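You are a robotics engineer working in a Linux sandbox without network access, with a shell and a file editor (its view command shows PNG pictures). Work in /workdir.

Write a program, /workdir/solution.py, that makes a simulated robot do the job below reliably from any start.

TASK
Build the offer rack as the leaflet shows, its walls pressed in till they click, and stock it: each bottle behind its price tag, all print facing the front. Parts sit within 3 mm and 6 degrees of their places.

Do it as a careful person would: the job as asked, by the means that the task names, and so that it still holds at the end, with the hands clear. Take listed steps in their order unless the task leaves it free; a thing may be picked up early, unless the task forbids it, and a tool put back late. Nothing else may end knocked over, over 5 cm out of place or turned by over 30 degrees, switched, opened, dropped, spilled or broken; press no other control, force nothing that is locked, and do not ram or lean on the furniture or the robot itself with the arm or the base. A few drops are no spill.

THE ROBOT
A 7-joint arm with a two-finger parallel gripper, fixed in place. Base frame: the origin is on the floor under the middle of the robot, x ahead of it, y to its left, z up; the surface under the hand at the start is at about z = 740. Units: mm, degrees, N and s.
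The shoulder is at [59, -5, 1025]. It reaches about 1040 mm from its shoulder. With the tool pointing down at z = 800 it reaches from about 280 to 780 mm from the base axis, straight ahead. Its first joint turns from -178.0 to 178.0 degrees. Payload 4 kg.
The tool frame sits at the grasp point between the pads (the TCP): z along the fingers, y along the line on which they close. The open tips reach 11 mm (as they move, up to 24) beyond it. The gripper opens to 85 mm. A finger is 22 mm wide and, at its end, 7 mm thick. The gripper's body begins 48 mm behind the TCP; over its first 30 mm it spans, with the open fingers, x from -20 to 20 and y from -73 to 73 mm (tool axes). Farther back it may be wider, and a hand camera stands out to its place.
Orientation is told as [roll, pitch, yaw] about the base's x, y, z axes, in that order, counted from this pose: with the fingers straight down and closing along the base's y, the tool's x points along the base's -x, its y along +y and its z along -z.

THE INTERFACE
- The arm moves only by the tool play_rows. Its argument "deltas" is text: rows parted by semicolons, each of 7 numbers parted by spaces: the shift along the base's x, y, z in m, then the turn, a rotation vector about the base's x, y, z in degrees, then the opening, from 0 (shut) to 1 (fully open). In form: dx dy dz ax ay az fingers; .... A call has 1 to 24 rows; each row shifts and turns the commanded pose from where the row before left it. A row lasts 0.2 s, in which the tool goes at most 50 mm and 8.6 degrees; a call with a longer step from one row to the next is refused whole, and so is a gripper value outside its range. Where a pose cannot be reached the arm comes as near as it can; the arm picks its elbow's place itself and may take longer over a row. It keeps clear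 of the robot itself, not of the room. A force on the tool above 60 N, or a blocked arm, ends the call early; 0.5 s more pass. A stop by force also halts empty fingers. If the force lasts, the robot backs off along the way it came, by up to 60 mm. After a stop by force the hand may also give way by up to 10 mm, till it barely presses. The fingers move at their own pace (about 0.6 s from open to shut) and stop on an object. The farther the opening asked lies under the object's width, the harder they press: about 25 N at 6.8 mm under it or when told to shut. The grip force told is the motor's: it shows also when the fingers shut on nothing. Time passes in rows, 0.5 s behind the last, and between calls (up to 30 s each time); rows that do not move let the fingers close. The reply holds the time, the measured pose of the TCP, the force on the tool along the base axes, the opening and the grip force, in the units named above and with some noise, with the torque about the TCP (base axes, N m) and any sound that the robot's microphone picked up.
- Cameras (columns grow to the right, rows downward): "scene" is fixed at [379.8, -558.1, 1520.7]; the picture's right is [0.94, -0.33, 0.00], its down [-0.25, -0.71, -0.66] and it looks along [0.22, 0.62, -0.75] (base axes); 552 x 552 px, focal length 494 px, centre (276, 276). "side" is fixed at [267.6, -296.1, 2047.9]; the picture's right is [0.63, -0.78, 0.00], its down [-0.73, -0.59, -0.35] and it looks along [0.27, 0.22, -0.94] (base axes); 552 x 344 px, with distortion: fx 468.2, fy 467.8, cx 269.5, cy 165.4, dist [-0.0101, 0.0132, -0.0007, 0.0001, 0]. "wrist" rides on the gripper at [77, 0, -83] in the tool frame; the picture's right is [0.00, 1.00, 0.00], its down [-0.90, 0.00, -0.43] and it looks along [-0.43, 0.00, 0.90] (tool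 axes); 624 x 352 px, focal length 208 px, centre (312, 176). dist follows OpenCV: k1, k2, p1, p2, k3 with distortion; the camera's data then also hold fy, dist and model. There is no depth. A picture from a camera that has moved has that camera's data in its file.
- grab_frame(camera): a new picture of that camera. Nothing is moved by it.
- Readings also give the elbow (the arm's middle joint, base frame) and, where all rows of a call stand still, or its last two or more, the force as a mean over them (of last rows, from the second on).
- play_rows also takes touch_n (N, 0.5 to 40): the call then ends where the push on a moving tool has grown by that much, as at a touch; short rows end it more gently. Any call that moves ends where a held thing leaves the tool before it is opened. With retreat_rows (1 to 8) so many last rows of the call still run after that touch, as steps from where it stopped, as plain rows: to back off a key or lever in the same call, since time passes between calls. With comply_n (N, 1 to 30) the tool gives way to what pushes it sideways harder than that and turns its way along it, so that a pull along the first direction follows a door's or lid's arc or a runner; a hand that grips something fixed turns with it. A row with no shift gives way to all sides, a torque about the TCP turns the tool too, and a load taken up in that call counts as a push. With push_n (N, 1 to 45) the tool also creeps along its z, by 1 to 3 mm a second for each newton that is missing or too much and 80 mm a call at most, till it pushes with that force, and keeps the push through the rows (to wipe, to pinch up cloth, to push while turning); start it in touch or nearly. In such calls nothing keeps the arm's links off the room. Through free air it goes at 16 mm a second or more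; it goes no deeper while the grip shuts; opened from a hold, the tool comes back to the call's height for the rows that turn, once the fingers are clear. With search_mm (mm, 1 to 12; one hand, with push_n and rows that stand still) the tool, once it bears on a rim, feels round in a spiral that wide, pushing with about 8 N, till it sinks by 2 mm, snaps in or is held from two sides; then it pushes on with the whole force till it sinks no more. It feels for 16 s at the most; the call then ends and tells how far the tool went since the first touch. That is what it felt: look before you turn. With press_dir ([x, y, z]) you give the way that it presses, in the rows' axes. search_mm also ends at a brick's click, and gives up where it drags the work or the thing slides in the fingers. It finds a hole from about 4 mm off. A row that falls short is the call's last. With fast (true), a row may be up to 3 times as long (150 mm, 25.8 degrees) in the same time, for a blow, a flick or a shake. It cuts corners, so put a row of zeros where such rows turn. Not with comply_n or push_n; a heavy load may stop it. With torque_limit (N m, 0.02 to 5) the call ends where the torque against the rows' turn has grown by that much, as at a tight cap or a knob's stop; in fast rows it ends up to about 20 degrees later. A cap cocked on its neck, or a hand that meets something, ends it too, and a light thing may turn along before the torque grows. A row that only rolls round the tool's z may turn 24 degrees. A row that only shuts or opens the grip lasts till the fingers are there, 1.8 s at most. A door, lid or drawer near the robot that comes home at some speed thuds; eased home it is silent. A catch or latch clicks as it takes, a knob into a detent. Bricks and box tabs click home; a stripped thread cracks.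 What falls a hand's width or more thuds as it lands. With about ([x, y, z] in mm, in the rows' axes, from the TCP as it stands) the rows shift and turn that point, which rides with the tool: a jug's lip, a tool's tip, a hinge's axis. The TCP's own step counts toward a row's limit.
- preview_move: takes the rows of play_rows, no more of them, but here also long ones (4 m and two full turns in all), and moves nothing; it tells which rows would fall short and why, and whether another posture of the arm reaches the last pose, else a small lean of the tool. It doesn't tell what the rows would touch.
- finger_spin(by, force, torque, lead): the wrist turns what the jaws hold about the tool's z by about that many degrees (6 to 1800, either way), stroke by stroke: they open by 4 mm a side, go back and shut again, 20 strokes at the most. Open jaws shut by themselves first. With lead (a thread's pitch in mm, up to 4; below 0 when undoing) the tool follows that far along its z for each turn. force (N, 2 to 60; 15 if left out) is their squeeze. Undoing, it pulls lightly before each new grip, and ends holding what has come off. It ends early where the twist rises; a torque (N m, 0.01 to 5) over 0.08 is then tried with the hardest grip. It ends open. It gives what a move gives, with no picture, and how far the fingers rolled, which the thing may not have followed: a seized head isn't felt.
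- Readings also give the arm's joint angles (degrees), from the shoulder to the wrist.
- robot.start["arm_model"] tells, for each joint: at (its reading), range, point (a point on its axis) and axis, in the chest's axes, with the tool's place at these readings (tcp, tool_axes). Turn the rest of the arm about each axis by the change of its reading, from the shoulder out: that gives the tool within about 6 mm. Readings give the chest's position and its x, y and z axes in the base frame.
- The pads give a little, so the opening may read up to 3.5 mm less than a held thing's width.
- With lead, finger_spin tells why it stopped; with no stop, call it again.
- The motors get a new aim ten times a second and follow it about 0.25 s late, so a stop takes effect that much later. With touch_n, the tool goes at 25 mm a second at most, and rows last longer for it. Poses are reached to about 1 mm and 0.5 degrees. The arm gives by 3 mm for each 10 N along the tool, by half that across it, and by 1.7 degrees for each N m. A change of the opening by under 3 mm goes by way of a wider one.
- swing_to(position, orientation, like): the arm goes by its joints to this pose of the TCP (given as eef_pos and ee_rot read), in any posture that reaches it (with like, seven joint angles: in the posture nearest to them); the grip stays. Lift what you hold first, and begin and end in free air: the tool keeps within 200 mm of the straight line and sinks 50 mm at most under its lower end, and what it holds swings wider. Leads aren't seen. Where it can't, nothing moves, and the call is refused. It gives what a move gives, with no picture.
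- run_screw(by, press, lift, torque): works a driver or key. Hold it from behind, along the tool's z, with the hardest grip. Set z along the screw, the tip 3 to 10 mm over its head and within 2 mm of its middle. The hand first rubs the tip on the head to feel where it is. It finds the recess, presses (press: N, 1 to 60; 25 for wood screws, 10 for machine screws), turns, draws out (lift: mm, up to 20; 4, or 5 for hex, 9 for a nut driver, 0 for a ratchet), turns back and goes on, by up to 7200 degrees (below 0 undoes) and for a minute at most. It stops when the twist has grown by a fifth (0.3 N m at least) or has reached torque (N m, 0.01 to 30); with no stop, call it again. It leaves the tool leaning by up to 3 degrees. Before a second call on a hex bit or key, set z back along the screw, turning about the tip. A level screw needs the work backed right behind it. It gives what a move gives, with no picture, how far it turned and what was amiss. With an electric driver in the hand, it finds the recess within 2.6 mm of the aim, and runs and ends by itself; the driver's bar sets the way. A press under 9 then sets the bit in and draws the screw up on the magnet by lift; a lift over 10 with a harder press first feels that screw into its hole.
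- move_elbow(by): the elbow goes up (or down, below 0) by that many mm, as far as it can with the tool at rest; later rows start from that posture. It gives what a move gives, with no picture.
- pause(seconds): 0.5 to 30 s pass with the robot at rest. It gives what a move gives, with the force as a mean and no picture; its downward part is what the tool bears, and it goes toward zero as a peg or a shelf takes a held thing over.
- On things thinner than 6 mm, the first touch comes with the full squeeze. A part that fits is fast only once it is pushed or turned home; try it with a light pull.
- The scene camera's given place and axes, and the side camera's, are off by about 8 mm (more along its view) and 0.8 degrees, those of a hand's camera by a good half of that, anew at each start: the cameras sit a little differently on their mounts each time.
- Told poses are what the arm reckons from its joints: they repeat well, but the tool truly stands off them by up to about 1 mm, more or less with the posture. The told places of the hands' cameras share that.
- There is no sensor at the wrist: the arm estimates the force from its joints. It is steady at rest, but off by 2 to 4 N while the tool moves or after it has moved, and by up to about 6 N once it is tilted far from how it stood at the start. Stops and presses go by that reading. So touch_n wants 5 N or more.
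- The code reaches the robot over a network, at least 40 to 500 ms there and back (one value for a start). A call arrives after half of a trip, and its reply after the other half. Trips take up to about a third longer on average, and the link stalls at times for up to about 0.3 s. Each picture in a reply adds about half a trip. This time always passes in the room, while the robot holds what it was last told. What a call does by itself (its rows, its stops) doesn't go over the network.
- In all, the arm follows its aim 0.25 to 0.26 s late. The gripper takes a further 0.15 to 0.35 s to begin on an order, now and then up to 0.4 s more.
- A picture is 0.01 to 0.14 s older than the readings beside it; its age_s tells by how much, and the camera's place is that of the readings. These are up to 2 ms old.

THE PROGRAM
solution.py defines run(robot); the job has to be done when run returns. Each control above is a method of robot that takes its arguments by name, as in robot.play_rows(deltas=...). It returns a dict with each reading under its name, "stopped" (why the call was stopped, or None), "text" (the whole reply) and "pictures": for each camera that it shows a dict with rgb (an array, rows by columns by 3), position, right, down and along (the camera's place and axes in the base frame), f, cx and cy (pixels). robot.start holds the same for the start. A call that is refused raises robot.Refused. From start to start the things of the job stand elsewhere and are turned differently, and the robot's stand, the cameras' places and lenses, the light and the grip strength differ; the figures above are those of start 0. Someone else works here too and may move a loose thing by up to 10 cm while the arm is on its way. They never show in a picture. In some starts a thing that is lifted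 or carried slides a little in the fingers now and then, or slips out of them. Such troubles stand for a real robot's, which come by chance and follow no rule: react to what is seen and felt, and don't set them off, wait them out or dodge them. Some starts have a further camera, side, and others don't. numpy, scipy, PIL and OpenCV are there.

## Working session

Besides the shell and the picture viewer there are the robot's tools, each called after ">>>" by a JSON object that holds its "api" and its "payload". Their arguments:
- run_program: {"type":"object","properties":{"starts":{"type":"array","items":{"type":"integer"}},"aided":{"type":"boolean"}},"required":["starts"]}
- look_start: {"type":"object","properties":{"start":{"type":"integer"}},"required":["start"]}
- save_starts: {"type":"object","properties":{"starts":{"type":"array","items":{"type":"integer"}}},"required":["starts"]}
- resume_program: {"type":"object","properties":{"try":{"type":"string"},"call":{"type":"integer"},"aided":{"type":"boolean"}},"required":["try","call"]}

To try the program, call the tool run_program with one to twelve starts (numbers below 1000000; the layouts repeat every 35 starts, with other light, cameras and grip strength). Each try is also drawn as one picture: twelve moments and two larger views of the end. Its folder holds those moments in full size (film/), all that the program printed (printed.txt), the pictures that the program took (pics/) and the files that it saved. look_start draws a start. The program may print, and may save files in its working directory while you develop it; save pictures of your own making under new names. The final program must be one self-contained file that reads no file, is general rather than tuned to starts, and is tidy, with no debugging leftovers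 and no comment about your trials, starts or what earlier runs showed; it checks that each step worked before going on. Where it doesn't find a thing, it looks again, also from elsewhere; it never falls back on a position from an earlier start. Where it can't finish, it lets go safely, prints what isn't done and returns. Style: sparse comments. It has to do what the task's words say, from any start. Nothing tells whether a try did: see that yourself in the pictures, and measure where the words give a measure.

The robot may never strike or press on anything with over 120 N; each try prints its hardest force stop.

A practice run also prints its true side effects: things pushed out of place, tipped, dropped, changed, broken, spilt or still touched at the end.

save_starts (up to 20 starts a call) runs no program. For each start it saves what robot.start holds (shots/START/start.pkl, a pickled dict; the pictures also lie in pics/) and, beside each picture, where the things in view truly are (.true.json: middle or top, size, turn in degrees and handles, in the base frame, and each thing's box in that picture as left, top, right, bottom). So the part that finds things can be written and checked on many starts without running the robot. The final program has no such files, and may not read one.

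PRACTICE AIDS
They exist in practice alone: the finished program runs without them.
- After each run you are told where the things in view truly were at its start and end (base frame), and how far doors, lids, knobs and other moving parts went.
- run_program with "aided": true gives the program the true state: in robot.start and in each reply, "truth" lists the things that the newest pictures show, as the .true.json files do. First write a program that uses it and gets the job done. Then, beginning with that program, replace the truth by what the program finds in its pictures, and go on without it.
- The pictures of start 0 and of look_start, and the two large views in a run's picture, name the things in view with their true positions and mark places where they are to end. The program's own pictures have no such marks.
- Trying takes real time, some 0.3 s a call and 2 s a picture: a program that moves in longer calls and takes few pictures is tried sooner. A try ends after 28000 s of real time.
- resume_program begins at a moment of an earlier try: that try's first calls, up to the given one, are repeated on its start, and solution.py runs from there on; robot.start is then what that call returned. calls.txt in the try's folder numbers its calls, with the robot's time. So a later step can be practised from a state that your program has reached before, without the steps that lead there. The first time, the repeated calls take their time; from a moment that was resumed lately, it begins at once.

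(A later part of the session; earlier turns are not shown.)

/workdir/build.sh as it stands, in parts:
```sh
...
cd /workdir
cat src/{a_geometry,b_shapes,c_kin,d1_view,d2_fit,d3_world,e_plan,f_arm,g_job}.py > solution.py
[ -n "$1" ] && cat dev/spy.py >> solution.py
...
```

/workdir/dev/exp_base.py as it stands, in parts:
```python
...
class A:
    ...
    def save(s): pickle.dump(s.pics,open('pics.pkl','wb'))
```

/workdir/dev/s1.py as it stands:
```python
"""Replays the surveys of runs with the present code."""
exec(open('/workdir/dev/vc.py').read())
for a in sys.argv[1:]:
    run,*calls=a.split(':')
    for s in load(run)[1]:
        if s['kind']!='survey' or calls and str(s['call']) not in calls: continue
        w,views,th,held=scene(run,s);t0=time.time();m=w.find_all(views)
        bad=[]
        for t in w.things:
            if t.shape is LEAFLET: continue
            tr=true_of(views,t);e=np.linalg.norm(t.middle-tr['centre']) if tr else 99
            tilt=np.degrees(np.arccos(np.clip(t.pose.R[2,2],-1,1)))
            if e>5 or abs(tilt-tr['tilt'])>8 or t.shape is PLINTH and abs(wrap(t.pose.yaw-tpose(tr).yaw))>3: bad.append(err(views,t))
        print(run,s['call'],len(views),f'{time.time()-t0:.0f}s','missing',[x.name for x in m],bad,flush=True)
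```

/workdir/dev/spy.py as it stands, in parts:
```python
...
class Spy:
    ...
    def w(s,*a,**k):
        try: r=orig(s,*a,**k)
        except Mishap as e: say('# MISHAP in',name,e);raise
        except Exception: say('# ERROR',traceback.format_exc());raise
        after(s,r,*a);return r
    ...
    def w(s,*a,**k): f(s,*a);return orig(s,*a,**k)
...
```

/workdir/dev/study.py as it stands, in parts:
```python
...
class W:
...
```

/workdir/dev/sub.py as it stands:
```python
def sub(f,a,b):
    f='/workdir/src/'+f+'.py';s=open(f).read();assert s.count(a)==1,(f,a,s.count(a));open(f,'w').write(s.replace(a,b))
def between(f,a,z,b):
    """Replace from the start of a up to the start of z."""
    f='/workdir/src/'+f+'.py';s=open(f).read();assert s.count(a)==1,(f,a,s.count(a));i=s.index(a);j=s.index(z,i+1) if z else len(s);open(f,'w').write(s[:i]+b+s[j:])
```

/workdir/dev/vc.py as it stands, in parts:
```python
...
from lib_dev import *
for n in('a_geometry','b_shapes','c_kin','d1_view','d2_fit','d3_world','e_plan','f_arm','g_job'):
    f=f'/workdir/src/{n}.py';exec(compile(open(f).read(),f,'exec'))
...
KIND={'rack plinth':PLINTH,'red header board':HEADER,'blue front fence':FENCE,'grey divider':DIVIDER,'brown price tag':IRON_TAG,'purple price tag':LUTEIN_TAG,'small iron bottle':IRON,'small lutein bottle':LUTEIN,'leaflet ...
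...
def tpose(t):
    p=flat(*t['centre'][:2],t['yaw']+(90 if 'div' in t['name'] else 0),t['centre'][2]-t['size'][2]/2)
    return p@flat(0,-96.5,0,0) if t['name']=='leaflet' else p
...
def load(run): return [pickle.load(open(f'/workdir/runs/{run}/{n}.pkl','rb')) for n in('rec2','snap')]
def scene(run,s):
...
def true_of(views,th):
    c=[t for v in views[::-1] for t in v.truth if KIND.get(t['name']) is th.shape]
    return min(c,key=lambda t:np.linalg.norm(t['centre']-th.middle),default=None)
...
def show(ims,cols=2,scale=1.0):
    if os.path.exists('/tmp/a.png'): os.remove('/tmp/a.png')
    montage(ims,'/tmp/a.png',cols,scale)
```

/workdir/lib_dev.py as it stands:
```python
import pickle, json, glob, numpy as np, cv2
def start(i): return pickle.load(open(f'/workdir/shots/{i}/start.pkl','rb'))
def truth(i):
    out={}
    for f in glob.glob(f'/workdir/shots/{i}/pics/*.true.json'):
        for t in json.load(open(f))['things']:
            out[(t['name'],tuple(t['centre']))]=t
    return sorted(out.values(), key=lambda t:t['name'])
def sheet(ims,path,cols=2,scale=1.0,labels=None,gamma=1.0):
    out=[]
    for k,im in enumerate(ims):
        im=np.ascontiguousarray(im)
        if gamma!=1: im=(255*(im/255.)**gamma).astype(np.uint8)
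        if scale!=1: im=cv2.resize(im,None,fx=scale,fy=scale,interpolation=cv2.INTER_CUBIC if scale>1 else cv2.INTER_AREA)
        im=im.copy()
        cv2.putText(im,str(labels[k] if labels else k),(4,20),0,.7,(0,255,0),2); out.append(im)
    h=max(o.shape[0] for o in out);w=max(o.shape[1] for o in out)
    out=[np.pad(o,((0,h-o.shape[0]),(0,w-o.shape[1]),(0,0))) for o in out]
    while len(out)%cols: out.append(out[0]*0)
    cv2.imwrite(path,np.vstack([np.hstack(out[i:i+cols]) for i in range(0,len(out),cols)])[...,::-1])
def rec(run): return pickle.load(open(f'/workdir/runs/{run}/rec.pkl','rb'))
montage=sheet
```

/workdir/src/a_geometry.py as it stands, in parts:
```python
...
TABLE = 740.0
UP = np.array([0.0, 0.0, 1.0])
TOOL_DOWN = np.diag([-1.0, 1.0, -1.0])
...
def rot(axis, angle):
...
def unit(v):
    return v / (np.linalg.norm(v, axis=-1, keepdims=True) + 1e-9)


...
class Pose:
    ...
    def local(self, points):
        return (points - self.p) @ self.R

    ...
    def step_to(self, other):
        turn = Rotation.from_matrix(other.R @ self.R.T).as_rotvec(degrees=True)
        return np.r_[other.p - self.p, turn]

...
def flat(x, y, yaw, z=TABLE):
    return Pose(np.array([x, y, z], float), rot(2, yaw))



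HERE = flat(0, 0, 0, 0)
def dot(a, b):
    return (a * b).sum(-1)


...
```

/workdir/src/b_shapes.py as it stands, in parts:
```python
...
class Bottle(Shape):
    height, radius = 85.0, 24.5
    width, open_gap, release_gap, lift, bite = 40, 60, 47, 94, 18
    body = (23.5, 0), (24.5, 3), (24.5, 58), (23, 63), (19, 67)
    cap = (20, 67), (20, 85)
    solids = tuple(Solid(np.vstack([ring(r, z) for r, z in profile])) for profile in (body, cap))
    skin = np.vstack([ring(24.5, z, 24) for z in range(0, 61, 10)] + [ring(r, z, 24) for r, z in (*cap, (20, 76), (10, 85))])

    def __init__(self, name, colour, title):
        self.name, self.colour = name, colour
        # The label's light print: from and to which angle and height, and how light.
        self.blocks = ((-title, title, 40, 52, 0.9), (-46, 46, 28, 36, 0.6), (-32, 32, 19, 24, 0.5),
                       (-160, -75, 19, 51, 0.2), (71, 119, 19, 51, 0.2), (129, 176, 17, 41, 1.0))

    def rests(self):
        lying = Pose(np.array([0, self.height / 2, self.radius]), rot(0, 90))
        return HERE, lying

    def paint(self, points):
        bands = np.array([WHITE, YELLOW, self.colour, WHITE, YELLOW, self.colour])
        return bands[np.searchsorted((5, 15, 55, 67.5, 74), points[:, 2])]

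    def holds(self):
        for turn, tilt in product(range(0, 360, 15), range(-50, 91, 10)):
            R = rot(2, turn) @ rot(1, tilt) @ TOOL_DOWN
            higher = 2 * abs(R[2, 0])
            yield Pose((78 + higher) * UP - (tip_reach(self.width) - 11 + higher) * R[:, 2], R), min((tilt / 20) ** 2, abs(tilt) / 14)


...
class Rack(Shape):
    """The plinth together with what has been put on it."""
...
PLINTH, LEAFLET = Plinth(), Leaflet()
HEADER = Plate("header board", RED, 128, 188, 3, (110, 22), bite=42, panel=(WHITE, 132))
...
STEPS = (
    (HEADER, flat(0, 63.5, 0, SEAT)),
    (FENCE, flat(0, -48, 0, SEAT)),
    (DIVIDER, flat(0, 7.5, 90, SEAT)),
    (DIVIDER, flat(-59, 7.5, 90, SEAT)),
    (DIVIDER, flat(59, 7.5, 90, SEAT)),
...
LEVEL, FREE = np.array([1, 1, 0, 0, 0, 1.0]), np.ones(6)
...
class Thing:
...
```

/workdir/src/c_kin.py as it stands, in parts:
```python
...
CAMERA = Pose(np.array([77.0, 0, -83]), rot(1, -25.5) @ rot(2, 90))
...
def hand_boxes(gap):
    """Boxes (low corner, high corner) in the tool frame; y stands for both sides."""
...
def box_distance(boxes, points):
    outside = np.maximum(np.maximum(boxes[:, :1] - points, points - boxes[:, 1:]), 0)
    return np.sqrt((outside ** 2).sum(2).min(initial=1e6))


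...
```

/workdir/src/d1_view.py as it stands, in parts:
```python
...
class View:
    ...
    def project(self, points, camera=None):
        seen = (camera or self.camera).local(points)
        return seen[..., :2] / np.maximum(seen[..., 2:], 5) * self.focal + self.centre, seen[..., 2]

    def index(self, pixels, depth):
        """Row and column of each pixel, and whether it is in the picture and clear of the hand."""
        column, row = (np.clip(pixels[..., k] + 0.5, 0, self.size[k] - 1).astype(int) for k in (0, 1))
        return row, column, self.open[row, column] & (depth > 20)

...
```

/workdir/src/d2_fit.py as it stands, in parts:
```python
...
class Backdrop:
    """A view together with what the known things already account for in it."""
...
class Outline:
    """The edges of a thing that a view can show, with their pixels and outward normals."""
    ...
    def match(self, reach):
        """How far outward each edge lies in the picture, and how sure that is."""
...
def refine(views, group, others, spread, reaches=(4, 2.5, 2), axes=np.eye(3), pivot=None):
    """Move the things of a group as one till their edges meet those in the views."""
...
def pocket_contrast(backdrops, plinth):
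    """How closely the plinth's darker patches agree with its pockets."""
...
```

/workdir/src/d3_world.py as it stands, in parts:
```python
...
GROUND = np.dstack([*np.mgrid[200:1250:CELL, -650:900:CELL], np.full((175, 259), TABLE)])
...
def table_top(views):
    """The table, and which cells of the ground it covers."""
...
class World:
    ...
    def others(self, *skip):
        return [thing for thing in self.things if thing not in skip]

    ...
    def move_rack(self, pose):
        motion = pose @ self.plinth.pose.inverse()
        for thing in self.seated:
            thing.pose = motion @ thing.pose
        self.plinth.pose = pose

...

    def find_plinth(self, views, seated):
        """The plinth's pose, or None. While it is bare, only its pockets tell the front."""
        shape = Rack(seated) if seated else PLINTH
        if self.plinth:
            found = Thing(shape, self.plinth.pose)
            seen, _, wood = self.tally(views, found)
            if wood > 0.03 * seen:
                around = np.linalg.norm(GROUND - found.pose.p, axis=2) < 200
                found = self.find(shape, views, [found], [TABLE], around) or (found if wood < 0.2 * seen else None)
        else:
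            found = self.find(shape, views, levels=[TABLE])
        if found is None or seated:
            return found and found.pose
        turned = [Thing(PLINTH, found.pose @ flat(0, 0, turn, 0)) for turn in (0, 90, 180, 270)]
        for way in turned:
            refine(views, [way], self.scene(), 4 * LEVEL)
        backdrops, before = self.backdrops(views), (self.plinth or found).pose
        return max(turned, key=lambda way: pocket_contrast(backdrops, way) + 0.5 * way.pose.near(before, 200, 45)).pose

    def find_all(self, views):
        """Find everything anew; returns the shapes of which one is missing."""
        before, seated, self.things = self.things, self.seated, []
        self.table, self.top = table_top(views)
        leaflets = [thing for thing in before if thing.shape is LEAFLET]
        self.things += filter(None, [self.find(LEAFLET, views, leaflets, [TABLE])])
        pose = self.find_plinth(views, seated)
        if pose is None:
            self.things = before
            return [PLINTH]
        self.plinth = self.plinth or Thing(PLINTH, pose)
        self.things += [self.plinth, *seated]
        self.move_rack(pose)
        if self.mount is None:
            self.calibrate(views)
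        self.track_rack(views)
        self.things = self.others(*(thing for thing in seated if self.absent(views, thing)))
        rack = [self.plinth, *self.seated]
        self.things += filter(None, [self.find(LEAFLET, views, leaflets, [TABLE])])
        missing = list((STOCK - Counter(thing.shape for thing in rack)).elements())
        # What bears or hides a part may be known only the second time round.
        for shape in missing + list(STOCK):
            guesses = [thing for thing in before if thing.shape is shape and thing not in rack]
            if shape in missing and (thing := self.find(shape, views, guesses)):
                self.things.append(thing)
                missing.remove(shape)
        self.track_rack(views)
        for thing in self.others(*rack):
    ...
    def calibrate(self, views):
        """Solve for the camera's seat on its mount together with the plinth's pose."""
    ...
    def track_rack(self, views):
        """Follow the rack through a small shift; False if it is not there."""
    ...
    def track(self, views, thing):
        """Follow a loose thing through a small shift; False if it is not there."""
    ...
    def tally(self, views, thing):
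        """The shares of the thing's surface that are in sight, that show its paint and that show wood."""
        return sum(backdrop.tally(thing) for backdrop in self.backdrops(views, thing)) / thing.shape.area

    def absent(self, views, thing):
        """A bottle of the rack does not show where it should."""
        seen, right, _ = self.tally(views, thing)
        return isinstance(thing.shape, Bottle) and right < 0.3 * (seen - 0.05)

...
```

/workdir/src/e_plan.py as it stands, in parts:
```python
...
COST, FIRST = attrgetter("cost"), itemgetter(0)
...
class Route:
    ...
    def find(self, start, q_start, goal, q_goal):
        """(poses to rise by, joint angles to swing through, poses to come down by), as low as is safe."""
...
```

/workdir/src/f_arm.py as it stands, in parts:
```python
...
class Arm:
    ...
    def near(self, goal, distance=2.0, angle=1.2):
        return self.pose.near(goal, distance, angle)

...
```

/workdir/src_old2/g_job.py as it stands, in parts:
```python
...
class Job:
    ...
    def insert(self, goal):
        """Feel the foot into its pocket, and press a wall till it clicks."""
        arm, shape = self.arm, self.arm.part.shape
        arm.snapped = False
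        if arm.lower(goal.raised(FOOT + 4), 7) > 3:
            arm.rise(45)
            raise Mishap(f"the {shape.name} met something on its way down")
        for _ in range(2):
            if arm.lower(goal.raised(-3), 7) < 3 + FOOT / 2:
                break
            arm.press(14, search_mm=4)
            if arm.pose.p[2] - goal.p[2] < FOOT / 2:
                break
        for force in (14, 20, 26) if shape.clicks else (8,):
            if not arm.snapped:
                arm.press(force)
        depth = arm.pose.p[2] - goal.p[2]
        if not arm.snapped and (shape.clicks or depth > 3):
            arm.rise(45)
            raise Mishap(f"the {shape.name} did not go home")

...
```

```bash
cd /workdir; cat > /tmp/e3.py <<'EOF'
exec(open('/workdir/dev/sub.py').read())
between('d3_world','    def find_plinth(self, views, seated):','        self.plinth = self.plinth or Thing(PLINTH, pose)','''    def find_plinth(self, views, seated):
        """The plinth's pose, or None. While it is bare, only its pockets tell it from a sheet, and its front."""
        shape, found = Rack(seated) if seated else PLINTH, []
        if self.plinth:
            before = Thing(shape, self.plinth.pose)
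            seen, _, wood = self.tally(views, before)
            around = np.linalg.norm(GROUND - before.pose.p, axis=2) < 200
            moved = wood > 0.03 * seen and self.find(shape, views, [before], [TABLE], around)
            found += [moved] if moved else [before] * bool(wood < 0.2 * seen)
        else:
            for _ in range(2):
                self.things += filter(None, [self.find(shape, views, levels=[TABLE])])
            found, self.things = self.things, []
        if seated or not found:
            return found[0].pose if found else None
        turned = [Thing(PLINTH, thing.pose @ flat(0, 0, turn, 0)) for thing in found for turn in (0, 90, 180, 270)]
        for way in turned:
            refine(views, [way], self.scene(), 4 * LEVEL)
        backdrops, before = self.backdrops(views), self.plinth.pose if self.plinth else HERE
        return max(turned, key=lambda way: pocket_contrast(backdrops, way) + 0.5 * way.pose.near(before, 200, 45)).pose

    def find_all(self, views):
        """Find everything anew; returns the shapes of which one is missing."""
        before, seated, self.things = self.things, self.seated, []
        self.table, self.top = table_top(views)
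        pose = self.find_plinth(views, seated)
        if pose is None:
            self.things = before
            return [PLINTH]
''')
between('d3_world','        if self.mount is None:\n            self.calibrate(views)','        missing = list(','''        for _ in range(2):
            leaflets = [thing for thing in before if thing.shape is LEAFLET]
            self.things += filter(None, [self.find(LEAFLET, views, leaflets, [TABLE])])
        if self.mount is None:
            self.calibrate(views)
        self.track_rack(views)
        self.things = self.others(*(thing for thing in seated if self.absent(views, thing)))
        rack = [self.plinth, *self.seated]
''')
EOF
python3 /tmp/e3.py; cat > dev/b1.py <<'EOF'
"""Bias of plinth and bottles at the confirmations in the rack, base frame."""
exec(open('/workdir/dev/vc.py').read())
import glob
for run in sorted(os.path.basename(r) for a in sys.argv[1:] for r in glob.glob(f'/workdir/runs/{a}*')):
    REC,SN=load(run);P=[];B=[];L=[]
    s=SN[-1];w=scene(run,dict(s,views=[]))[0]
    T=REC[[k for k,(n,_) in enumerate(REC) if n=='grab_frame'][-1]][1]['truth']
    def e(th):
        t=min([t for t in T if KIND.get(t['name']) is th.shape],key=lambda t:np.linalg.norm(t['centre']-th.middle),default=None)
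        return (th.middle-t['centre'])[:2] if t else np.full(2,np.nan)
    if len(w.seated)<10: continue
    walls=[e(t) for t in [w.plinth]+w.seated if t.shape.clicks or t is w.plinth];tags=[e(t) for t in w.seated if isinstance(t.shape,Plate) and not t.shape.clicks];bs=[e(t) for t in w.seated if isinstance(t.shape,Bottle)]
    f=lambda a:np.nanmean(a,0).round(1)
    print(run[4:],'at',w.plinth.pose.p[:2].round(),round(w.plinth.pose.yaw),'plinth',e(w.plinth).round(1),'walls',f(walls),'tags',f(tags),'bottles',f(bs),'mount',HERE.step_to(w.mount)[:3].round())
EOF
python3 dev/b1.py 013 015 016 2>&1 | cut -c1-170; OMP_NUM_THREADS=1 python3 dev/s1.py 016_start121:13 016_start122:13 016_start123:13 016_start133:13 015_start107:193
```

```text
start101 at [489. 193.] 105 plinth [0.4 0.2] walls [0.5 0.4] tags [0.5 0.8] bottles [1.  0.6] mount [ 0. -1. -3.]
start108 at [568. 254.] 7 plinth [-0.3  1. ] walls [0.2 1.4] tags [0.3 1.7] bottles [-0.6  0.6] mount [-2.  1.  6.]
start109 at [577. 319.] 110 plinth [1.1 1.5] walls [0.7 1.4] tags [0.6 2.1] bottles [1.2 0.7] mount [-2.  1.  6.]
start110 at [486. 134.] 102 plinth [0.5 0. ] walls [0.2 0.2] tags [ 0.8 -0.4] bottles [ 0.7 -0. ] mount [ 1.  4. -7.]
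start111 at [635. 285.] -129 plinth [ 0.2 -0.2] walls [ 0.1 -0. ] tags [-0.4  0.5] bottles [-0.5  0.6] mount [-3. -2. -3.]
start113 at [431. 317.] 16 plinth [0.4 1. ] walls [0.3 0.7] tags [0.9 0.5] bottles [ 0.5 -0.3] mount [ 1.  3. -9.]
start115 at [647. 194.] 166 plinth [-0.3 -0.1] walls [-0.2  0.3] tags [-0.1  0.8] bottles [-0.2  1.2] mount [-3. -1. -9.]
start116 at [461. 231.] -118 plinth [-0.4 -0.5] walls [ 0.  -0.1] tags [-0.1  0.1] bottles [-1.2  0.3] mount [ 0. -2. -1.]
start117 at [552. 241.] -50 plinth [-0.8 -0.9] walls [-0.7 -0.9] tags [-0.8 -1.3] bottles [-1.5 -1.2] mount [ 3. -2. -1.]
start118 at [515. 255.] -119 plinth [ 0.1 -0. ] walls [-0.2 -0.2] tags [-0.7 -0. ] bottles [-0.9  0.2] mount [-5. -1. 10.]
start119 at [577. 206.] -10 plinth [-0.7 -0.1] walls [-1.   0.3] tags [-1.1 -0.1] bottles [-1.3 -0.6] mount [ 1. -1. -3.]
start120 at [584. 308.] 8 plinth [-0.6  0. ] walls [-0.3  0.5] tags [-0.5  1. ] bottles [-0.3 -0.5] mount [-1. -1. -6.]
start122 at [405. 160.] 105 plinth [1.4 0.2] walls [1.1 0.3] tags [1.2 0.5] bottles [ 1.6 -0.3] mount [ 2. -3. 13.]
start123 at [644. 241.] -122 plinth [0.5 1.6] walls [0.9 1.6] tags [0.  1.7] bottles [-0.3  1.9] mount [ 6. -3. 12.]
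start124 at [669. 202.] -168 plinth [-0.9  0.5] walls [-1.   0.1] tags [-1.   0.2] bottles [-1.7  0.7] mount [0. 8. 0.]
start125 at [662. 323.] -83 plinth [-0.7  1.4] walls [-0.9  1.3] tags [-0.8  1.2] bottles [-2.1  1. ] mount [1. 4. 9.]
start133 at [655. 234.] 178 plinth [ 0.7 -0.3] walls [ 0.5 -0.7] tags [0.7 0.2] bottles [ 0.1 -0.4] mount [ 5. -1.  2.]
016_start121 13 6 10s missing [] []
016_start121 13 6 4s missing [] ['plinth e[212.1, -717.5, 0.0] yaw 100.6 tilt 0/0', 'lutein bo e[-3.3, -3.9, 0.5] yaw -1.3 tilt 0/0', 'lutein bo e[-4.0, -3.8, 0.5] yaw -0.8 tilt 0/0', 'iron bott e[-2.1, -6.6, 0.5] yaw 0.3 tilt 0/0', 'iron bott e[-4.9, -3.8, 0.5] yaw 0.9 tilt 0/0', 'divider e[-1.1, -4.9, -0.0] yaw 0.8 tilt 0/0']
016_start122 13 6 11s missing [] []
016_start123 13 6 10s missing [] []
016_start133 13 6 10s missing [] []
015_start107 193 6 7s missing [] ['header bo e[-1.5, -0.0, -14.0] yaw -179.6 tilt 93/92']
```

```bash
cd /workdir; cat > dev/b2.py <<'EOF'
"""Error of a racked bottle's measured offset, against the truth; per view too."""
exec(open('/workdir/dev/vc.py').read())
import glob
def true_plinth(T):
    pl=next((tpose(t) for t in T if t['name']=='rack plinth'),None)
    if pl is None: return None
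    A=[(0,0)];B=[pl.p[:2]]
    for sh,place in STEPS[:7]:
        c=[np.array(t['centre'][:2]) for t in T if KIND.get(t['name']) is sh and np.linalg.norm(np.array(t['centre'][:2])-(pl@place).p[:2])<3]
        if c: A.append(place.p[:2]);B.append(c[0])
    A=np.array(A,float);B=np.array(B,float);W=np.r_[2.5,np.ones(len(A)-1)]
    best=[]
    for yaw in pl.yaw+np.linspace(-.5,.5,11):
        r=B-A@rot(2,yaw)[:2,:2].T;c=np.average(r,0,W);best.append((W@((r-c)**2).sum(1),yaw,c))
    _,yaw,c=min(best,key=FIRST);return flat(*np.clip(c,pl.p[:2]-.5,pl.p[:2]+.5),yaw)
def cases(args):
    for run in sorted(os.path.basename(r) for a in args for r in glob.glob(f'/workdir/runs/{a}*')):
        SN=load(run)[1]
        for k,s in enumerate(SN):
            if s['kind']!='confirm' or 'bottle' not in s['things'][s['thing']][0] or s['held'] is not None: continue
            if k+1<len(SN) and SN[k+1]['views'][0][0]==s['views'][0][0]: continue
            p=Pose(*s['things'][s['thing']][1])
            if abs(p.p[2]-762)>2 or p.R[2,2]<.99: continue
            w,V,th,_=scene(run,s);T=list({(t['name'],tuple(t['centre'])):t for v in V for t in v.truth}.values());pl=true_plinth(T);t=true_of(V,th)
            if pl and t and t['tilt']<2: yield run,s['call'],w,V,th,pl.local(np.array(t['centre'],float))[:2]
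if __name__=='__main__':
    R=[];S=[]
    for run,call,w,V,th,tr in cases(sys.argv[1:]):
        w.track_rack(V);w.track(V,th);e=w.plinth.pose.local(th.pose.p)[:2]-tr
        d=np.mean([unit(th.middle-v.camera.p) for v in V],0)@w.plinth.pose.R
        R.append([int(run[-3:]),call,len(V),*e,*d[:2],*tr])
        for v in V:
            keep=w.plinth.pose,th.pose
            w.track_rack([v]);w.track([v],th);e=w.plinth.pose.local(th.pose.p)[:2]-tr
            d=(th.middle-v.camera.p)@w.plinth.pose.R;S.append([*e,*d,*tr])
            w.move_rack(keep[0]);th.pose=keep[1]
    np.save('/tmp/R.npy',R);np.save('/tmp/S.npy',S)
EOF
OMP_NUM_THREADS=1 timeout 560 python3 dev/b2.py 013_start101 015_start108 015_start109 015_start11[013] 016; python3 - <<'EOF'
import numpy as np;np.set_printoptions(precision=2,suppress=True,linewidth=160)
R=np.load('/tmp/R.npy');S=np.load('/tmp/S.npy');e=R[:,3:5]
print(len(R),'mean',e.mean(0),'std',e.std(0),'norm pct',np.percentile(np.hypot(*e.T),(50,90,97,100)))
for name,m in (('rear',R[:,8]>5),('front',R[:,8]<5),('left',R[:,7]<0),('right',R[:,7]>0)): print(name,e[m].mean(0),e[m].std(0))
print('fit on view dir',np.linalg.lstsq(np.c_[R[:,5:7],np.ones(len(R))],e,rcond=None)[0].T)
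d=S[:,2:5];h=np.hypot(*d[:,:2].T);ang=np.degrees(np.arctan2(h,-d[:,2]));u=d[:,:2]/h[:,None]
al=(S[:,:2]*u).sum(1);ac=S[:,0]*u[:,1]-S[:,1]*u[:,0]
for a,b in((0,15),(15,25),(25,35),(35,45),(45,70)):
    m=(ang>=a)&(ang<b);print(a,b,m.sum(),'along',al[m].mean().round(2),al[m].std().round(2),'across',ac[m].mean().round(2),ac[m].std().round(2))
EOF
```

```text
172 mean [-0.06 -0.62] std [0.52 0.54] norm pct [0.93 1.38 1.52 1.83]
rear [-0.09 -0.48] [0.56 0.56]
front [-0.04 -0.76] [0.49 0.48]
left [-0.16 -0.75] [0.56 0.54]
right [ 0.07 -0.47] [0.45 0.5 ]
fit on view dir [[-1.65  0.2  -0.18]
 [ 0.04  0.22 -0.74]]
0 15 1 along -2.13 0.0 across 0.44 0.0
15 25 32 along -1.24 1.55 across 0.18 0.72
25 35 60 along -0.95 0.49 across 0.03 0.97
35 45 223 along -0.89 1.2 across -0.06 0.62
45 70 78 along -0.25 1.76 across -0.14 0.79
```

```bash
cd /workdir; cat > dev/b3.py <<'EOF'
"""Mean outward residual (mm) of a bottle's edges at its true place, by the edge's height."""
exec(open('/workdir/dev/vc.py').read())
import glob
from collections import defaultdict
G=defaultdict(list)
for run in sorted(os.path.basename(r) for a in sys.argv[1:] for r in glob.glob(f'/workdir/runs/{a}*')):
    SN=load(run)[1];seen=set()
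    for k,s in enumerate(SN):
        if s['kind']!='confirm' or s['held'] is not None: continue
        if k+1<len(SN) and SN[k+1]['views'][0][0]==s['views'][0][0]: continue
        nm=s['things'][s['thing']][0]
        if 'bottle' not in nm: continue
        w,V,th,_=scene(run,s);t=true_of(V,th)
        if not t or t['tilt']>1: continue
        inr=th.pose.p[2]>750
        th.pose=flat(*t['centre'][:2],0,762 if inr else 740)
        for v in V:
            o=Outline(Backdrop(v,w.scene(th)),th)
            if not len(o.points): continue
            off,wt=o.match(4);mm=off*o.depth/v.focal;z=th.pose.local(o.points)[:,2]
            vert=abs(th.pose.local(o.points)[:,2:]-np.array([0,3,58,63,67,85])).min(1)>0.1
            far=dot(unit((o.points-th.middle)*(1,1,0)),unit((th.middle-v.camera.p)*(1,1,0)))
            for m,ww,zz,ve,f in zip(mm,wt,z,vert,far):
                key=('side cap' if zz>67 else 'side body') if ve else f'ring {zz:.0f} '+('far' if f>.5 else 'near' if f<-.5 else 'mid')
                G[inr,key].append((m,ww))
for k in sorted(G):
    a=np.array(G[k])
    if a[:,1].sum()>30: print(k,len(a),'w',a[:,1].sum().round(),'mean',np.average(a[:,0].clip(-2.5,2.5),weights=a[:,1]).round(2))
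EOF
OMP_NUM_THREADS=1 timeout 560 python3 dev/b3.py 015_start11[013] 016_start11 016_start12[2345] 016_start133
```

```text
(np.False_, 'ring 0 near') 1286 w 58.0 mean 0.52
(np.False_, 'ring 58 mid') 727 w 322.0 mean 0.39
(np.False_, 'ring 63 mid') 481 w 231.0 mean 1.29
(np.False_, 'ring 85 far') 2059 w 1056.0 mean -0.65
(np.False_, 'ring 85 mid') 1347 w 701.0 mean -1.0
(np.False_, 'side body') 5998 w 913.0 mean -0.23
(np.False_, 'side cap') 1012 w 484.0 mean -0.8
(np.True_, 'ring 58 mid') 763 w 462.0 mean 0.69
(np.True_, 'ring 63 mid') 479 w 288.0 mean 1.49
(np.True_, 'ring 85 far') 2829 w 1331.0 mean -0.49
(np.True_, 'ring 85 mid') 1941 w 890.0 mean -0.85
(np.True_, 'side body') 5686 w 1128.0 mean 0.52
(np.True_, 'side cap') 1408 w 537.0 mean -0.69
```

```bash
cd /workdir; python3 - <<'EOF'
exec(open('/workdir/dev/vc.py').read())
ims=[];C=[]
for run in('016_start117','016_start119','016_start115'):
    SN=load(run)[1]
    for s in SN:
        if s['kind']=='confirm' and s['held'] is None and 'bottle' in s['things'][s['thing']][0] and s['things'][s['thing']][1][0][2]<750:
            p=s['things'][s['thing']][1][0]
            for k,tool,gap in s['views']:
                cam=(Pose(*tool)@CAMERA).p;d=p+60*UP-cam
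                C.append((np.degrees(np.arctan2(np.hypot(*d[:2]),-d[2]))-np.linalg.norm(d)/8,run,s['call'],k))
C.sort(reverse=True);done=set()
for _,run,call,k in C:
    if (run,k) in done or len(ims)>=6: continue
    done.add((run,k))
    s=next(s for s in load(run)[1] if s['call']==call);w,V,th,_=scene(run,s);w.track(V,th);v=V[[x[0] for x in s['views']].index(k)]
    o=Outline(Backdrop(v,w.scene(th)),th);c=v.project(th.middle)[0].round().astype(int);r=55
    im=cv2.copyMakeBorder(v.rgb,r,r,r,r,0)[c[1]:c[1]+2*r,c[0]:c[0]+2*r];im=cv2.resize(im,None,fx=4,fy=4,interpolation=cv2.INTER_CUBIC)
    for p in (o.pixels-c+r+.5)*4-.5: cv2.circle(im,tuple(p.round().astype(int).tolist()),1,(0,255,0),-1)
    ims.append(im)
show(ims,3,1)
EOF
```

```text
(no output)
```

View /tmp/a.png

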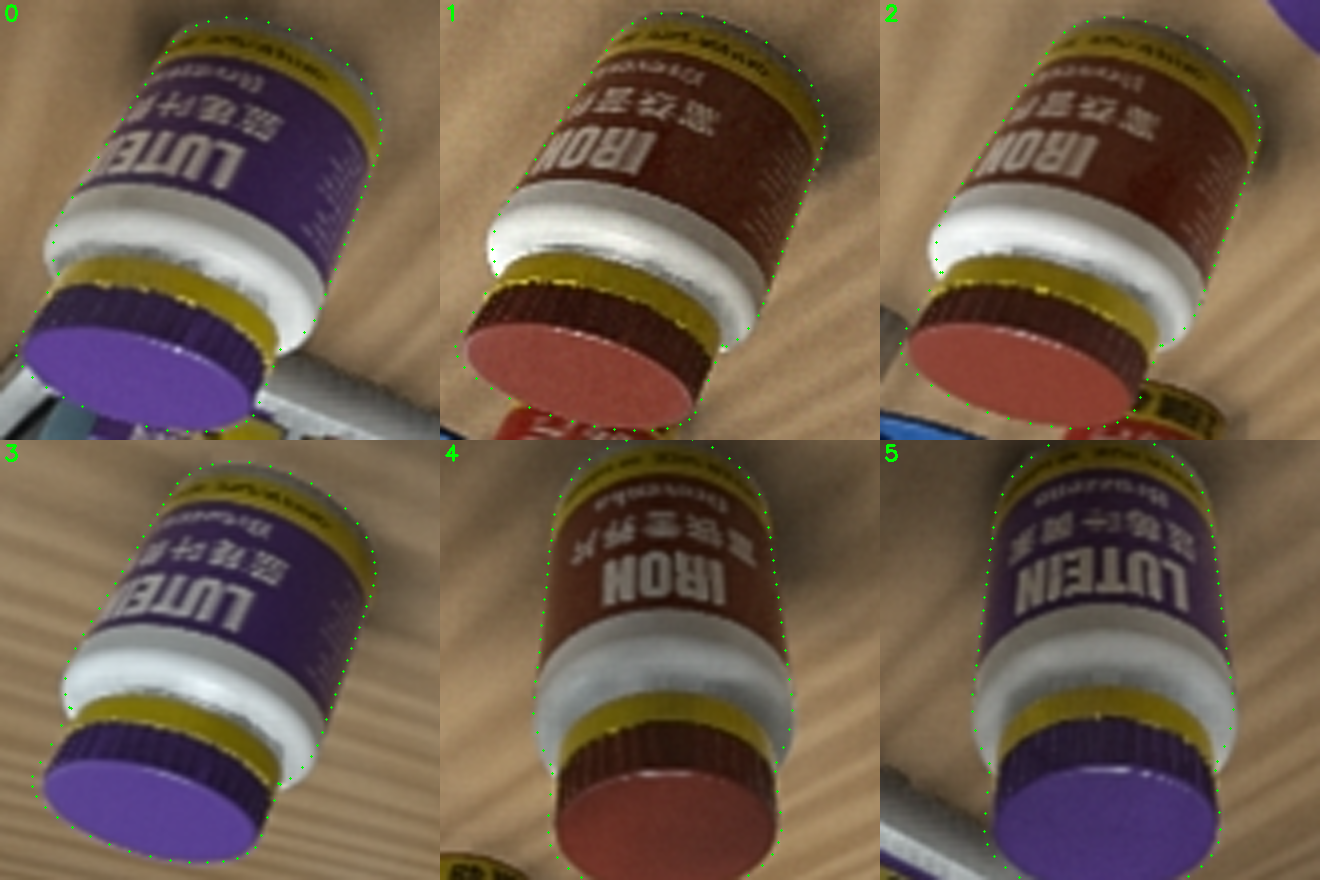

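```bash
cd /workdir; python3 - <<'EOF'
exec(open('/workdir/dev/sub.py').read())
sub('b_shapes','body = (23.5, 0), (24.5, 3), (24.5, 58), (23, 63), (19, 67)','body = (23.5, 0), (24.5, 3), (24.5, 62), (23, 65), (19, 67)')
sub('b_shapes','cap = (20, 67), (20, 85)','cap = (19.2, 67), (19.2, 85)')
EOF
sed -i 's/np.array(\[0,3,58,63,67,85\])/np.array([0,3,62,65,67,85])/' dev/b3.py
cat > dev/b4.py <<'EOF'
import numpy as np;np.set_printoptions(precision=2,suppress=True,linewidth=160)
R=np.load('/tmp/R.npy');S=np.load('/tmp/S.npy');e=R[:,3:5]
print(len(R),'mean',e.mean(0),'std',e.std(0),'norm pct',np.percentile(np.hypot(*e.T),(50,90,97,100)))
for name,m in (('rear',R[:,8]>5),('front',R[:,8]<5),('left',R[:,7]<0),('right',R[:,7]>0)): print(name,e[m].mean(0),e[m].std(0))
d=S[:,2:5];h=np.hypot(*d[:,:2].T);ang=np.degrees(np.arctan2(h,-d[:,2]));u=d[:,:2]/h[:,None]
al=(S[:,:2]*u).sum(1);ac=S[:,0]*u[:,1]-S[:,1]*u[:,0]
for a,b in((15,25),(25,35),(35,45),(45,70)):
    m=(ang>=a)&(ang<b);print(a,b,m.sum(),'along',np.median(al[m]).round(2),al[m].std().round(2),'across',ac[m].mean().round(2),ac[m].std().round(2))
EOF
export OMP_NUM_THREADS=1; (timeout 560 python3 dev/b3.py 015_start11[013] 016_start11 016_start12[2345] 016_start133 > /tmp/b3.txt &);  timeout 560 python3 dev/b2.py 013_start101 015_start108 015_start109 015_start11[013] 016; python3 dev/b4.py; cat /tmp/b3.txt
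```

```text
172 mean [-0.12  0.06] std [0.39 0.45] norm pct [0.51 0.87 1.07 1.98]
rear [-0.09  0.2 ] [0.43 0.48]
front [-0.14 -0.06] [0.34 0.39]
left [-0.18 -0.03] [0.38 0.4 ]
right [-0.04  0.18] [0.38 0.49]
15 25 31 along -0.21 0.47 across -0.04 0.38
25 35 52 along -0.14 1.69 across -0.19 0.97
35 45 225 along -0.04 0.53 across -0.09 0.38
45 70 85 along 0.47 0.73 across -0.11 0.4
(np.False_, 'ring 0 near') 1287 w 58.0 mean 0.52
(np.False_, 'ring 62 mid') 1133 w 519.0 mean 0.05
(np.False_, 'ring 65 mid') 214 w 49.0 mean 0.04
(np.False_, 'ring 85 far') 2056 w 1062.0 mean -0.04
(np.False_, 'ring 85 mid') 1320 w 695.0 mean -0.21
(np.False_, 'side body') 6289 w 1017.0 mean -0.39
(np.False_, 'side cap') 696 w 362.0 mean 0.06
(np.True_, 'ring 62 mid') 1151 w 711.0 mean 0.3
(np.True_, 'ring 65 mid') 164 w 40.0 mean 0.26
(np.True_, 'ring 85 far') 2933 w 1395.0 mean 0.11
(np.True_, 'ring 85 mid') 1906 w 894.0 mean -0.11
(np.True_, 'side body') 6039 w 1288.0 mean 0.32
(np.True_, 'side cap') 961 w 422.0 mean 0.16
```

```bash
cd /workdir; cat > dev/b5.py <<'EOF'
"""Mean outward residual (mm) of the edges of plates and plinth at their true places."""
exec(open('/workdir/dev/vc.py').read())
import glob
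from collections import defaultdict
G=defaultdict(list)
for run in sorted(os.path.basename(r) for a in sys.argv[1:] for r in glob.glob(f'/workdir/runs/{a}*')):
    SN=load(run)[1]
    for k,s in enumerate(SN):
        if s['kind']!='confirm': continue
        if k+1<len(SN) and SN[k+1]['views'][0][0]==s['views'][0][0]: continue
        nm=s['things'][s['thing']][0]
        if 'bottle' in nm: continue
        w,V,th,held=scene(run,s);t=true_of(V,th)
        if not t or t['tilt']>1 or th.pose.p[2]>745: continue
        tp=tpose(t);th.pose=flat(*t['centre'][:2],tp.yaw)
        pts,al,_,_=th.shape.edges;tree=cKDTree(pts)
        for v in V:
            o=Outline(Backdrop(v,w.scene(th)),th)
            if not len(o.points): continue
            off,wt=o.match(3);mm=off*o.depth/v.focal;L=th.pose.local(o.points);A=abs(al[tree.query(L)[1]])
            for m,ww,l,a,rim in zip(mm,wt,L,A,o.rim):
                if not rim: continue
                ax=a.argmax() if a.max()>.9 else 3
                key=' '.join('-' if i==ax else f'{abs(l[i]):.0f}' for i in range(3)) if ax<3 else 'chamfer'
                G[nm.split()[-1],key].append((m,ww))
for k in sorted(G):
    a=np.array(G[k])
    if a[:,1].sum()>40: print(*k,'w',a[:,1].sum().round(),'mean',np.average(a[:,0].clip(-2.5,2.5),weights=a[:,1]).round(2))
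EOF
OMP_NUM_THREADS=1 timeout 560 python3 dev/b5.py 015_start11[013] 016_start11 016_start12[02345] 016_start133 | paste - - ; for r in 117 120 123 125 133; do grep -B12 'MISHAP in advance.*did not go' runs/016_start$r/log.txt | grep -E 'insert|dab' | sed -E 's/follow<//; s/<put<perform<advance//; s/ q\[.*\]//' | cut -c1-215 | tail -4; echo; done
```

```text
board - 1 188 w 315.0 mean 0.09	board - 11 0 w 445.0 mean -0.63
board - 11 10 w 154.0 mean 0.31	board - 2 188 w 378.0 mean 0.14
board 55 - 10 w 53.0 mean -0.12	board 64 1 - w 309.0 mean -0.44
board 64 2 - w 548.0 mean -0.43	divider - 2 10 w 288.0 mean -0.9
divider - 2 56 w 883.0 mean -0.04	divider - 6 0 w 908.0 mean -0.93
divider - 6 10 w 650.0 mean -0.13	divider 38 - 0 w 104.0 mean -0.66
divider 38 - 10 w 90.0 mean -0.36	divider 38 6 - w 203.0 mean -0.6
divider 52 - 40 w 45.0 mean -0.28	divider 52 2 - w 512.0 mean -0.48
divider 53 2 - w 255.0 mean -0.31	divider chamfer w 544.0 mean -0.19
fence - 2 10 w 42.0 mean -1.36	fence - 2 44 w 839.0 mean -0.27
fence - 6 0 w 204.0 mean -1.25	fence - 6 10 w 403.0 mean 0.04
fence 55 6 - w 47.0 mean -0.7	fence 64 2 - w 167.0 mean -0.7
plinth - 86 0 w 299.0 mean -1.63	plinth - 86 22 w 817.0 mean -0.08
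plinth 76 - 0 w 253.0 mean -0.92	plinth 76 - 22 w 2119.0 mean -0.0
plinth 76 86 - w 125.0 mean -0.93	tag - 1 10 w 42.0 mean -1.03
tag - 1 36 w 423.0 mean 0.36	tag - 2 36 w 431.0 mean 0.36
tag - 6 0 w 432.0 mean -0.94	tag - 6 10 w 343.0 mean -0.1
tag 20 - 0 w 109.0 mean -0.63	tag 20 - 10 w 62.0 mean -0.2
tag 20 6 - w 121.0 mean -0.5	tag 27 - 36 w 50.0 mean 0.17
tag 27 1 - w 255.0 mean -0.5	tag 27 2 - w 214.0 mean -0.34
100 t249.9 approach<insert<put<perform {'touch_n': 7} [555.0, 243.1, 833.8] [-0.3, -15.9, 39.6] F[-1.1, 0.2, 1.5] g3.9/23.2  stopped in row 10: touch; the commanded pose now lies on the row's line, as far along as t

307 t726.9 approach<insert<put<perform {'touch_n': 7} [529.1, 288.3, 811.1] [-0.2, -8.3, 99.6] F[0.7, -2.5, 0.8] g4.0/19.4  stopped in row 3: touch; the commanded pose now lies on the row's line, as far along as the
308 t744.1 press<insert {'push_n': 14, 'search_mm': 4} [525.4, 292.5, 810.4] [-1.7, -8.1, 98.0] F[3.2, -4.0, 8.4] g4.0/19.1  
309 t745.8 press<insert {'push_n': 2} [525.4, 292.5, 810.7] [-1.6, -7.9, 97.9] F[4.3, -2.7, 1.9] g4.0/19.5  
310 t747.2 resists_pull<insert<put<perform {'touch_n': 8} [524.6, 292.3, 813.7] [-1.5, -7.9, 97.7] F[5.2, -1.0, -3.3] g4.0/19.0  

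101 t244.5 approach<insert<put<perform {'touch_n': 7} [644.9, 239.1, 838.2] [0.0, -15.7, -31.9] F[-1.7, 0.0, 1.6] g3.8/18.5  stopped in row 9: touch; the commanded pose now lies on the row's line, as far along as th

83 t180.4 press<insert {'push_n': 20} [724.6, 317.7, 926.0] [0.9, 40.4, -81.9] F[2.1, 1.2, 18.9] g3.2/23.4  
84 t182.1 press<insert {'push_n': 26} [725.0, 317.7, 925.8] [1.1, 40.7, -81.8] F[0.9, 0.3, 25.4] g3.2/23.1  
85 t183.8 press<insert {'push_n': 2} [724.1, 315.8, 926.2] [0.4, 40.3, -82.3] F[2.6, 0.9, 2.2] g3.2/22.6  
86 t185.3 resists_pull<insert<put<perform {'touch_n': 8} [723.8, 314.1, 929.6] [0.4, 39.5, -82.2] F[1.8, -1.5, -0.6] g3.2/22.9  

92 t229.4 press<insert {'push_n': 20} [645.3, 284.1, 797.0] [-0.2, 4.0, 178.1] F[-6.9, -1.7, 20.0] g2.7/27.0  
93 t231.2 press<insert {'push_n': 26} [646.1, 283.8, 796.9] [-0.2, 4.1, 178.1] F[-8.9, -2.6, 25.6] g2.7/26.9  
94 t233.0 press<insert {'push_n': 2} [645.5, 284.1, 797.4] [-0.1, 4.0, 178.0] F[0.9, 1.0, 2.0] g2.7/26.8  
95 t234.6 resists_pull<insert<put<perform {'touch_n': 8} [644.5, 283.8, 800.8] [-0.1, 3.8, 178.0] F[-0.7, 2.6, -2.7] g2.7/27.0  
```

```bash
cd /workdir; for r in 117:100 123:101; do grep -E -B5 -A1 "^${r#*:} t" runs/016_start${r%:*}/log.txt | sed -E 's/follow<//; s/<put<perform<advance//; s/ q\[.*\]//' | cut -c1-170; done; grep -E -B14 "^83 t" runs/016_start125/log.txt | sed -E 's/follow<//; s/<put<perform<advance//; s/ q\[.*\]//' | cut -c1-150;  grep -E -B7 "^92 t" runs/016_start133/log.txt | sed -E 's/follow<//; s/<put<perform<advance//; s/ q\[.*\]//' | cut -c1-230; python3 - <<'EOF'
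exec(open('/workdir/dev/vc.py').read())
for run,c in(('016_start117',100),('016_start123',101)):
    s=[s for s in load(run)[1] if s['call']<=c][-1];w,V,th,held=scene(run,s);r=load(run)[0][c][1]
    tool=Pose(np.array(r['eef_pos']),Rotation.from_euler('xyz',r['ee_rot'],degrees=True).as_matrix()@TOOL_DOWN)
    h=[t for t in w.things if t.shape is HEADER][0];p=tool.local(h.skin);p[:,1]=abs(p[:,1])
    print([round(box_distance(hand_boxes(4)[k:k+1],p)) for k in range(10)],'held',held.pose.p,w.plinth.pose.local(tool.p),w.plinth.pose.R.T@tool.R[:,0],r['text'][:0], r['wrist_torque'])
EOF
```

```text
96 t244.6 travel<travel<carry_to<perform<advance  [485.4, 252.0, 874.5] [-1.1, -14.0, 48.0] F[-1.8, -0.4, 0.5] g3.9/23.4  
97 t246.4 travel<travel<carry_to<perform<advance  [538.3, 229.7, 862.7] [-0.3, -15.9, 39.6] F[-1.2, -0.9, 1.0] g3.9/22.6  
98 PIC
# confirm 1 plinth at [553, 241, 751] e[-0.3, -0.5, 0.0] yaw 0.5 tilt 0/0
99 t247.3 go<carry_to<perform<advance  [555.0, 243.5, 862.5] [-0.3, -15.7, 39.6] F[-1.4, -1.9, -0.3] g3.9/23.2  
100 t249.9 approach<insert<put<perform {'touch_n': 7} [555.0, 243.1, 833.8] [-0.3, -15.9, 39.6] F[-1.1, 0.2, 1.5] g3.9/23.2  stopped in row 10: touch; the commanded pose 
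101 t251.7 put<perform<advance  [555.3, 244.0, 877.2] [0.2, -15.9, 39.5] F[-0.9, 0.7, 0.2] g3.9/23.8  
97 t235.4 withdraw<perform<advance  [557.7, 390.9, 830.7] [0.2, -16.0, 8.3] F[0.2, -0.5, 0.6] g3.8/18.5  
98 t240.1 travel<travel<carry_to<perform<advance  [628.8, 248.6, 863.8] [0.2, -16.3, -31.9] F[3.1, -1.9, 3.2] g3.8/18.2  
99 PIC
# confirm 1 plinth at [643, 240, 751] e[-0.1, 1.1, 0.0] yaw 0.2 tilt 0/0
100 t241.7 go<carry_to<perform<advance  [645.0, 239.7, 861.4] [0.1, -15.8, -31.7] F[-1.5, 1.0, 1.0] g3.8/18.9  
101 t244.5 approach<insert<put<perform {'touch_n': 7} [644.9, 239.1, 838.2] [0.0, -15.7, -31.9] F[-1.7, 0.0, 1.6] g3.8/18.5  stopped in row 9: touch; the commanded pose n
102 t246.2 put<perform<advance  [644.7, 238.5, 874.8] [-0.2, -15.5, -31.6] F[-2.8, 1.5, -0.6] g3.8/17.4  
69 t144.6 dab<insert<put<perform  [728.3, 320.0, 938.4] [0.4, 39.8, -82.7] F[-0.8, -1.8, -2.2] g2.8/22.8  
70 t145.6 approach<dab<insert<put {'touch_n': 7} [727.4, 324.1, 935.9] [0.3, 39.8, -82.7] F[-1.1, -2.6, -0.8] g2.8/22.7  
71 t147.1 approach<dab<insert<put {'touch_n': 7} [727.7, 323.5, 934.3] [0.4, 40.1, -82.6] F[-1.3, -0.7, -0.3] g2.8/23.2  stopped in row 4: touch; the 
72 t148.2 dab<insert<put<perform  [727.0, 321.6, 937.6] [-0.2, 39.9, -83.5] F[0.2, -2.3, 0.4] g2.8/22.3  
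73 t149.9 approach<dab<insert<put {'touch_n': 7} [727.4, 321.1, 929.6] [-0.4, 39.9, -83.6] F[-1.5, -0.8, -0.1] g2.8/22.7  stopped in row 5: touch; the
74 t151.3 dab<insert<put<perform  [727.7, 320.9, 937.4] [-0.2, 39.9, -83.5] F[-0.4, -1.1, -0.2] g2.8/22.9  
75 t153.1 approach<dab<insert<put {'touch_n': 7} [726.2, 321.8, 929.1] [-0.1, 40.0, -83.4] F[-3.2, 0.1, 3.6] g2.8/23.2  stopped in row 5: touch; the c
76 t154.4 dab<insert<put<perform  [727.8, 320.5, 938.5] [0.5, 40.0, -83.0] F[-0.4, -0.4, 0.3] g2.8/22.9  
77 t155.3 approach<dab<insert<put {'touch_n': 7} [730.0, 323.3, 936.6] [0.4, 40.0, -83.0] F[1.1, -0.1, 2.4] g2.8/23.0  
78 t156.8 approach<dab<insert<put {'touch_n': 7} [730.0, 322.9, 934.3] [0.6, 40.4, -82.9] F[-1.2, -0.7, 2.3] g2.8/22.6  stopped in row 4: touch; the c
79 t157.9 dab<insert<put<perform  [726.7, 321.6, 937.8] [-0.4, 39.6, -83.0] F[0.9, -2.7, -2.6] g2.8/22.5  
80 t159.7 approach<dab<insert<put {'touch_n': 7} [725.9, 320.7, 929.0] [-0.3, 39.6, -83.0] F[0.6, 0.0, 0.6] g2.8/23.0  stopped in row 6: touch; the co
81 t177.0 press<insert {'push_n': 14, 'search_mm': 4} [724.1, 317.6, 926.1] [0.6, 40.4, -82.2] F[1.7, 1.8, 5.9] g2.8/23.4  
82 t178.7 press<insert {'push_n': 14} [724.5, 317.6, 926.0] [0.8, 40.3, -82.0] F[1.6, 1.0, 13.4] g3.2/22.9  
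83 t180.4 press<insert {'push_n': 20} [724.6, 317.7, 926.0] [0.9, 40.4, -81.9] F[2.1, 1.2, 18.9] g3.2/23.4  
# confirm 1 plinth at [654, 235, 751] e[0.4, -0.2, 0.0] yaw -0.0 tilt 0/0
86 t216.3 go<carry_to<perform<advance  [643.8, 283.6, 833.5] [-0.1, 0.0, 178.3] F[-0.8, 0.7, 0.3] g2.7/26.9  
87 t218.1 approach<insert<put<perform {'touch_n': 7} [643.3, 283.3, 816.9] [-0.1, 0.0, 178.3] F[-2.3, 1.9, 3.6] g2.7/26.8  
88 t219.7 approach<insert<put<perform {'touch_n': 7} [644.1, 283.6, 805.5] [-0.1, 0.2, 178.2] F[-3.2, 0.8, 5.2] g2.7/27.0  
89 t221.1 approach<insert<put<perform {'touch_n': 7} [644.9, 283.4, 804.1] [0.0, 0.3, 178.2] F[-1.6, 2.1, 0.5] g2.7/26.6  stopped in row 3: touch; the commanded pose now lies on the row's line, as far along as the tool got
90 t225.8 press<insert {'push_n': 14, 'search_mm': 4} [643.9, 283.9, 797.2] [-0.1, 3.9, 178.0] F[-0.1, 1.5, -0.5] g2.7/26.4  stopped in row 5: it sank and bears again, or is held from two sides
91 t227.6 press<insert {'push_n': 14} [644.8, 284.0, 796.9] [-0.1, 3.9, 178.1] F[-5.7, -1.0, 13.6] g2.7/27.3  
92 t229.4 press<insert {'push_n': 20} [645.3, 284.1, 797.0] [-0.2, 4.0, 178.1] F[-6.9, -1.7, 20.0] g2.7/27.0  
[42, 49, 47, 56, 53, 51, 26, 116, 129, 180] held [541.15 231.73 813.69] [-0.24  2.59 93.8 ] [ 0.   -0.96 -0.27]  [0.04, -0.26, -0.06]
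[43, 49, 47, 56, 53, 51, 26, 116, 130, 184] held [632.67 246.39 815.22] [-0.21  2.32 98.2 ] [-0.   -0.96 -0.27]  [0.17, 0.15, 0.08]
```

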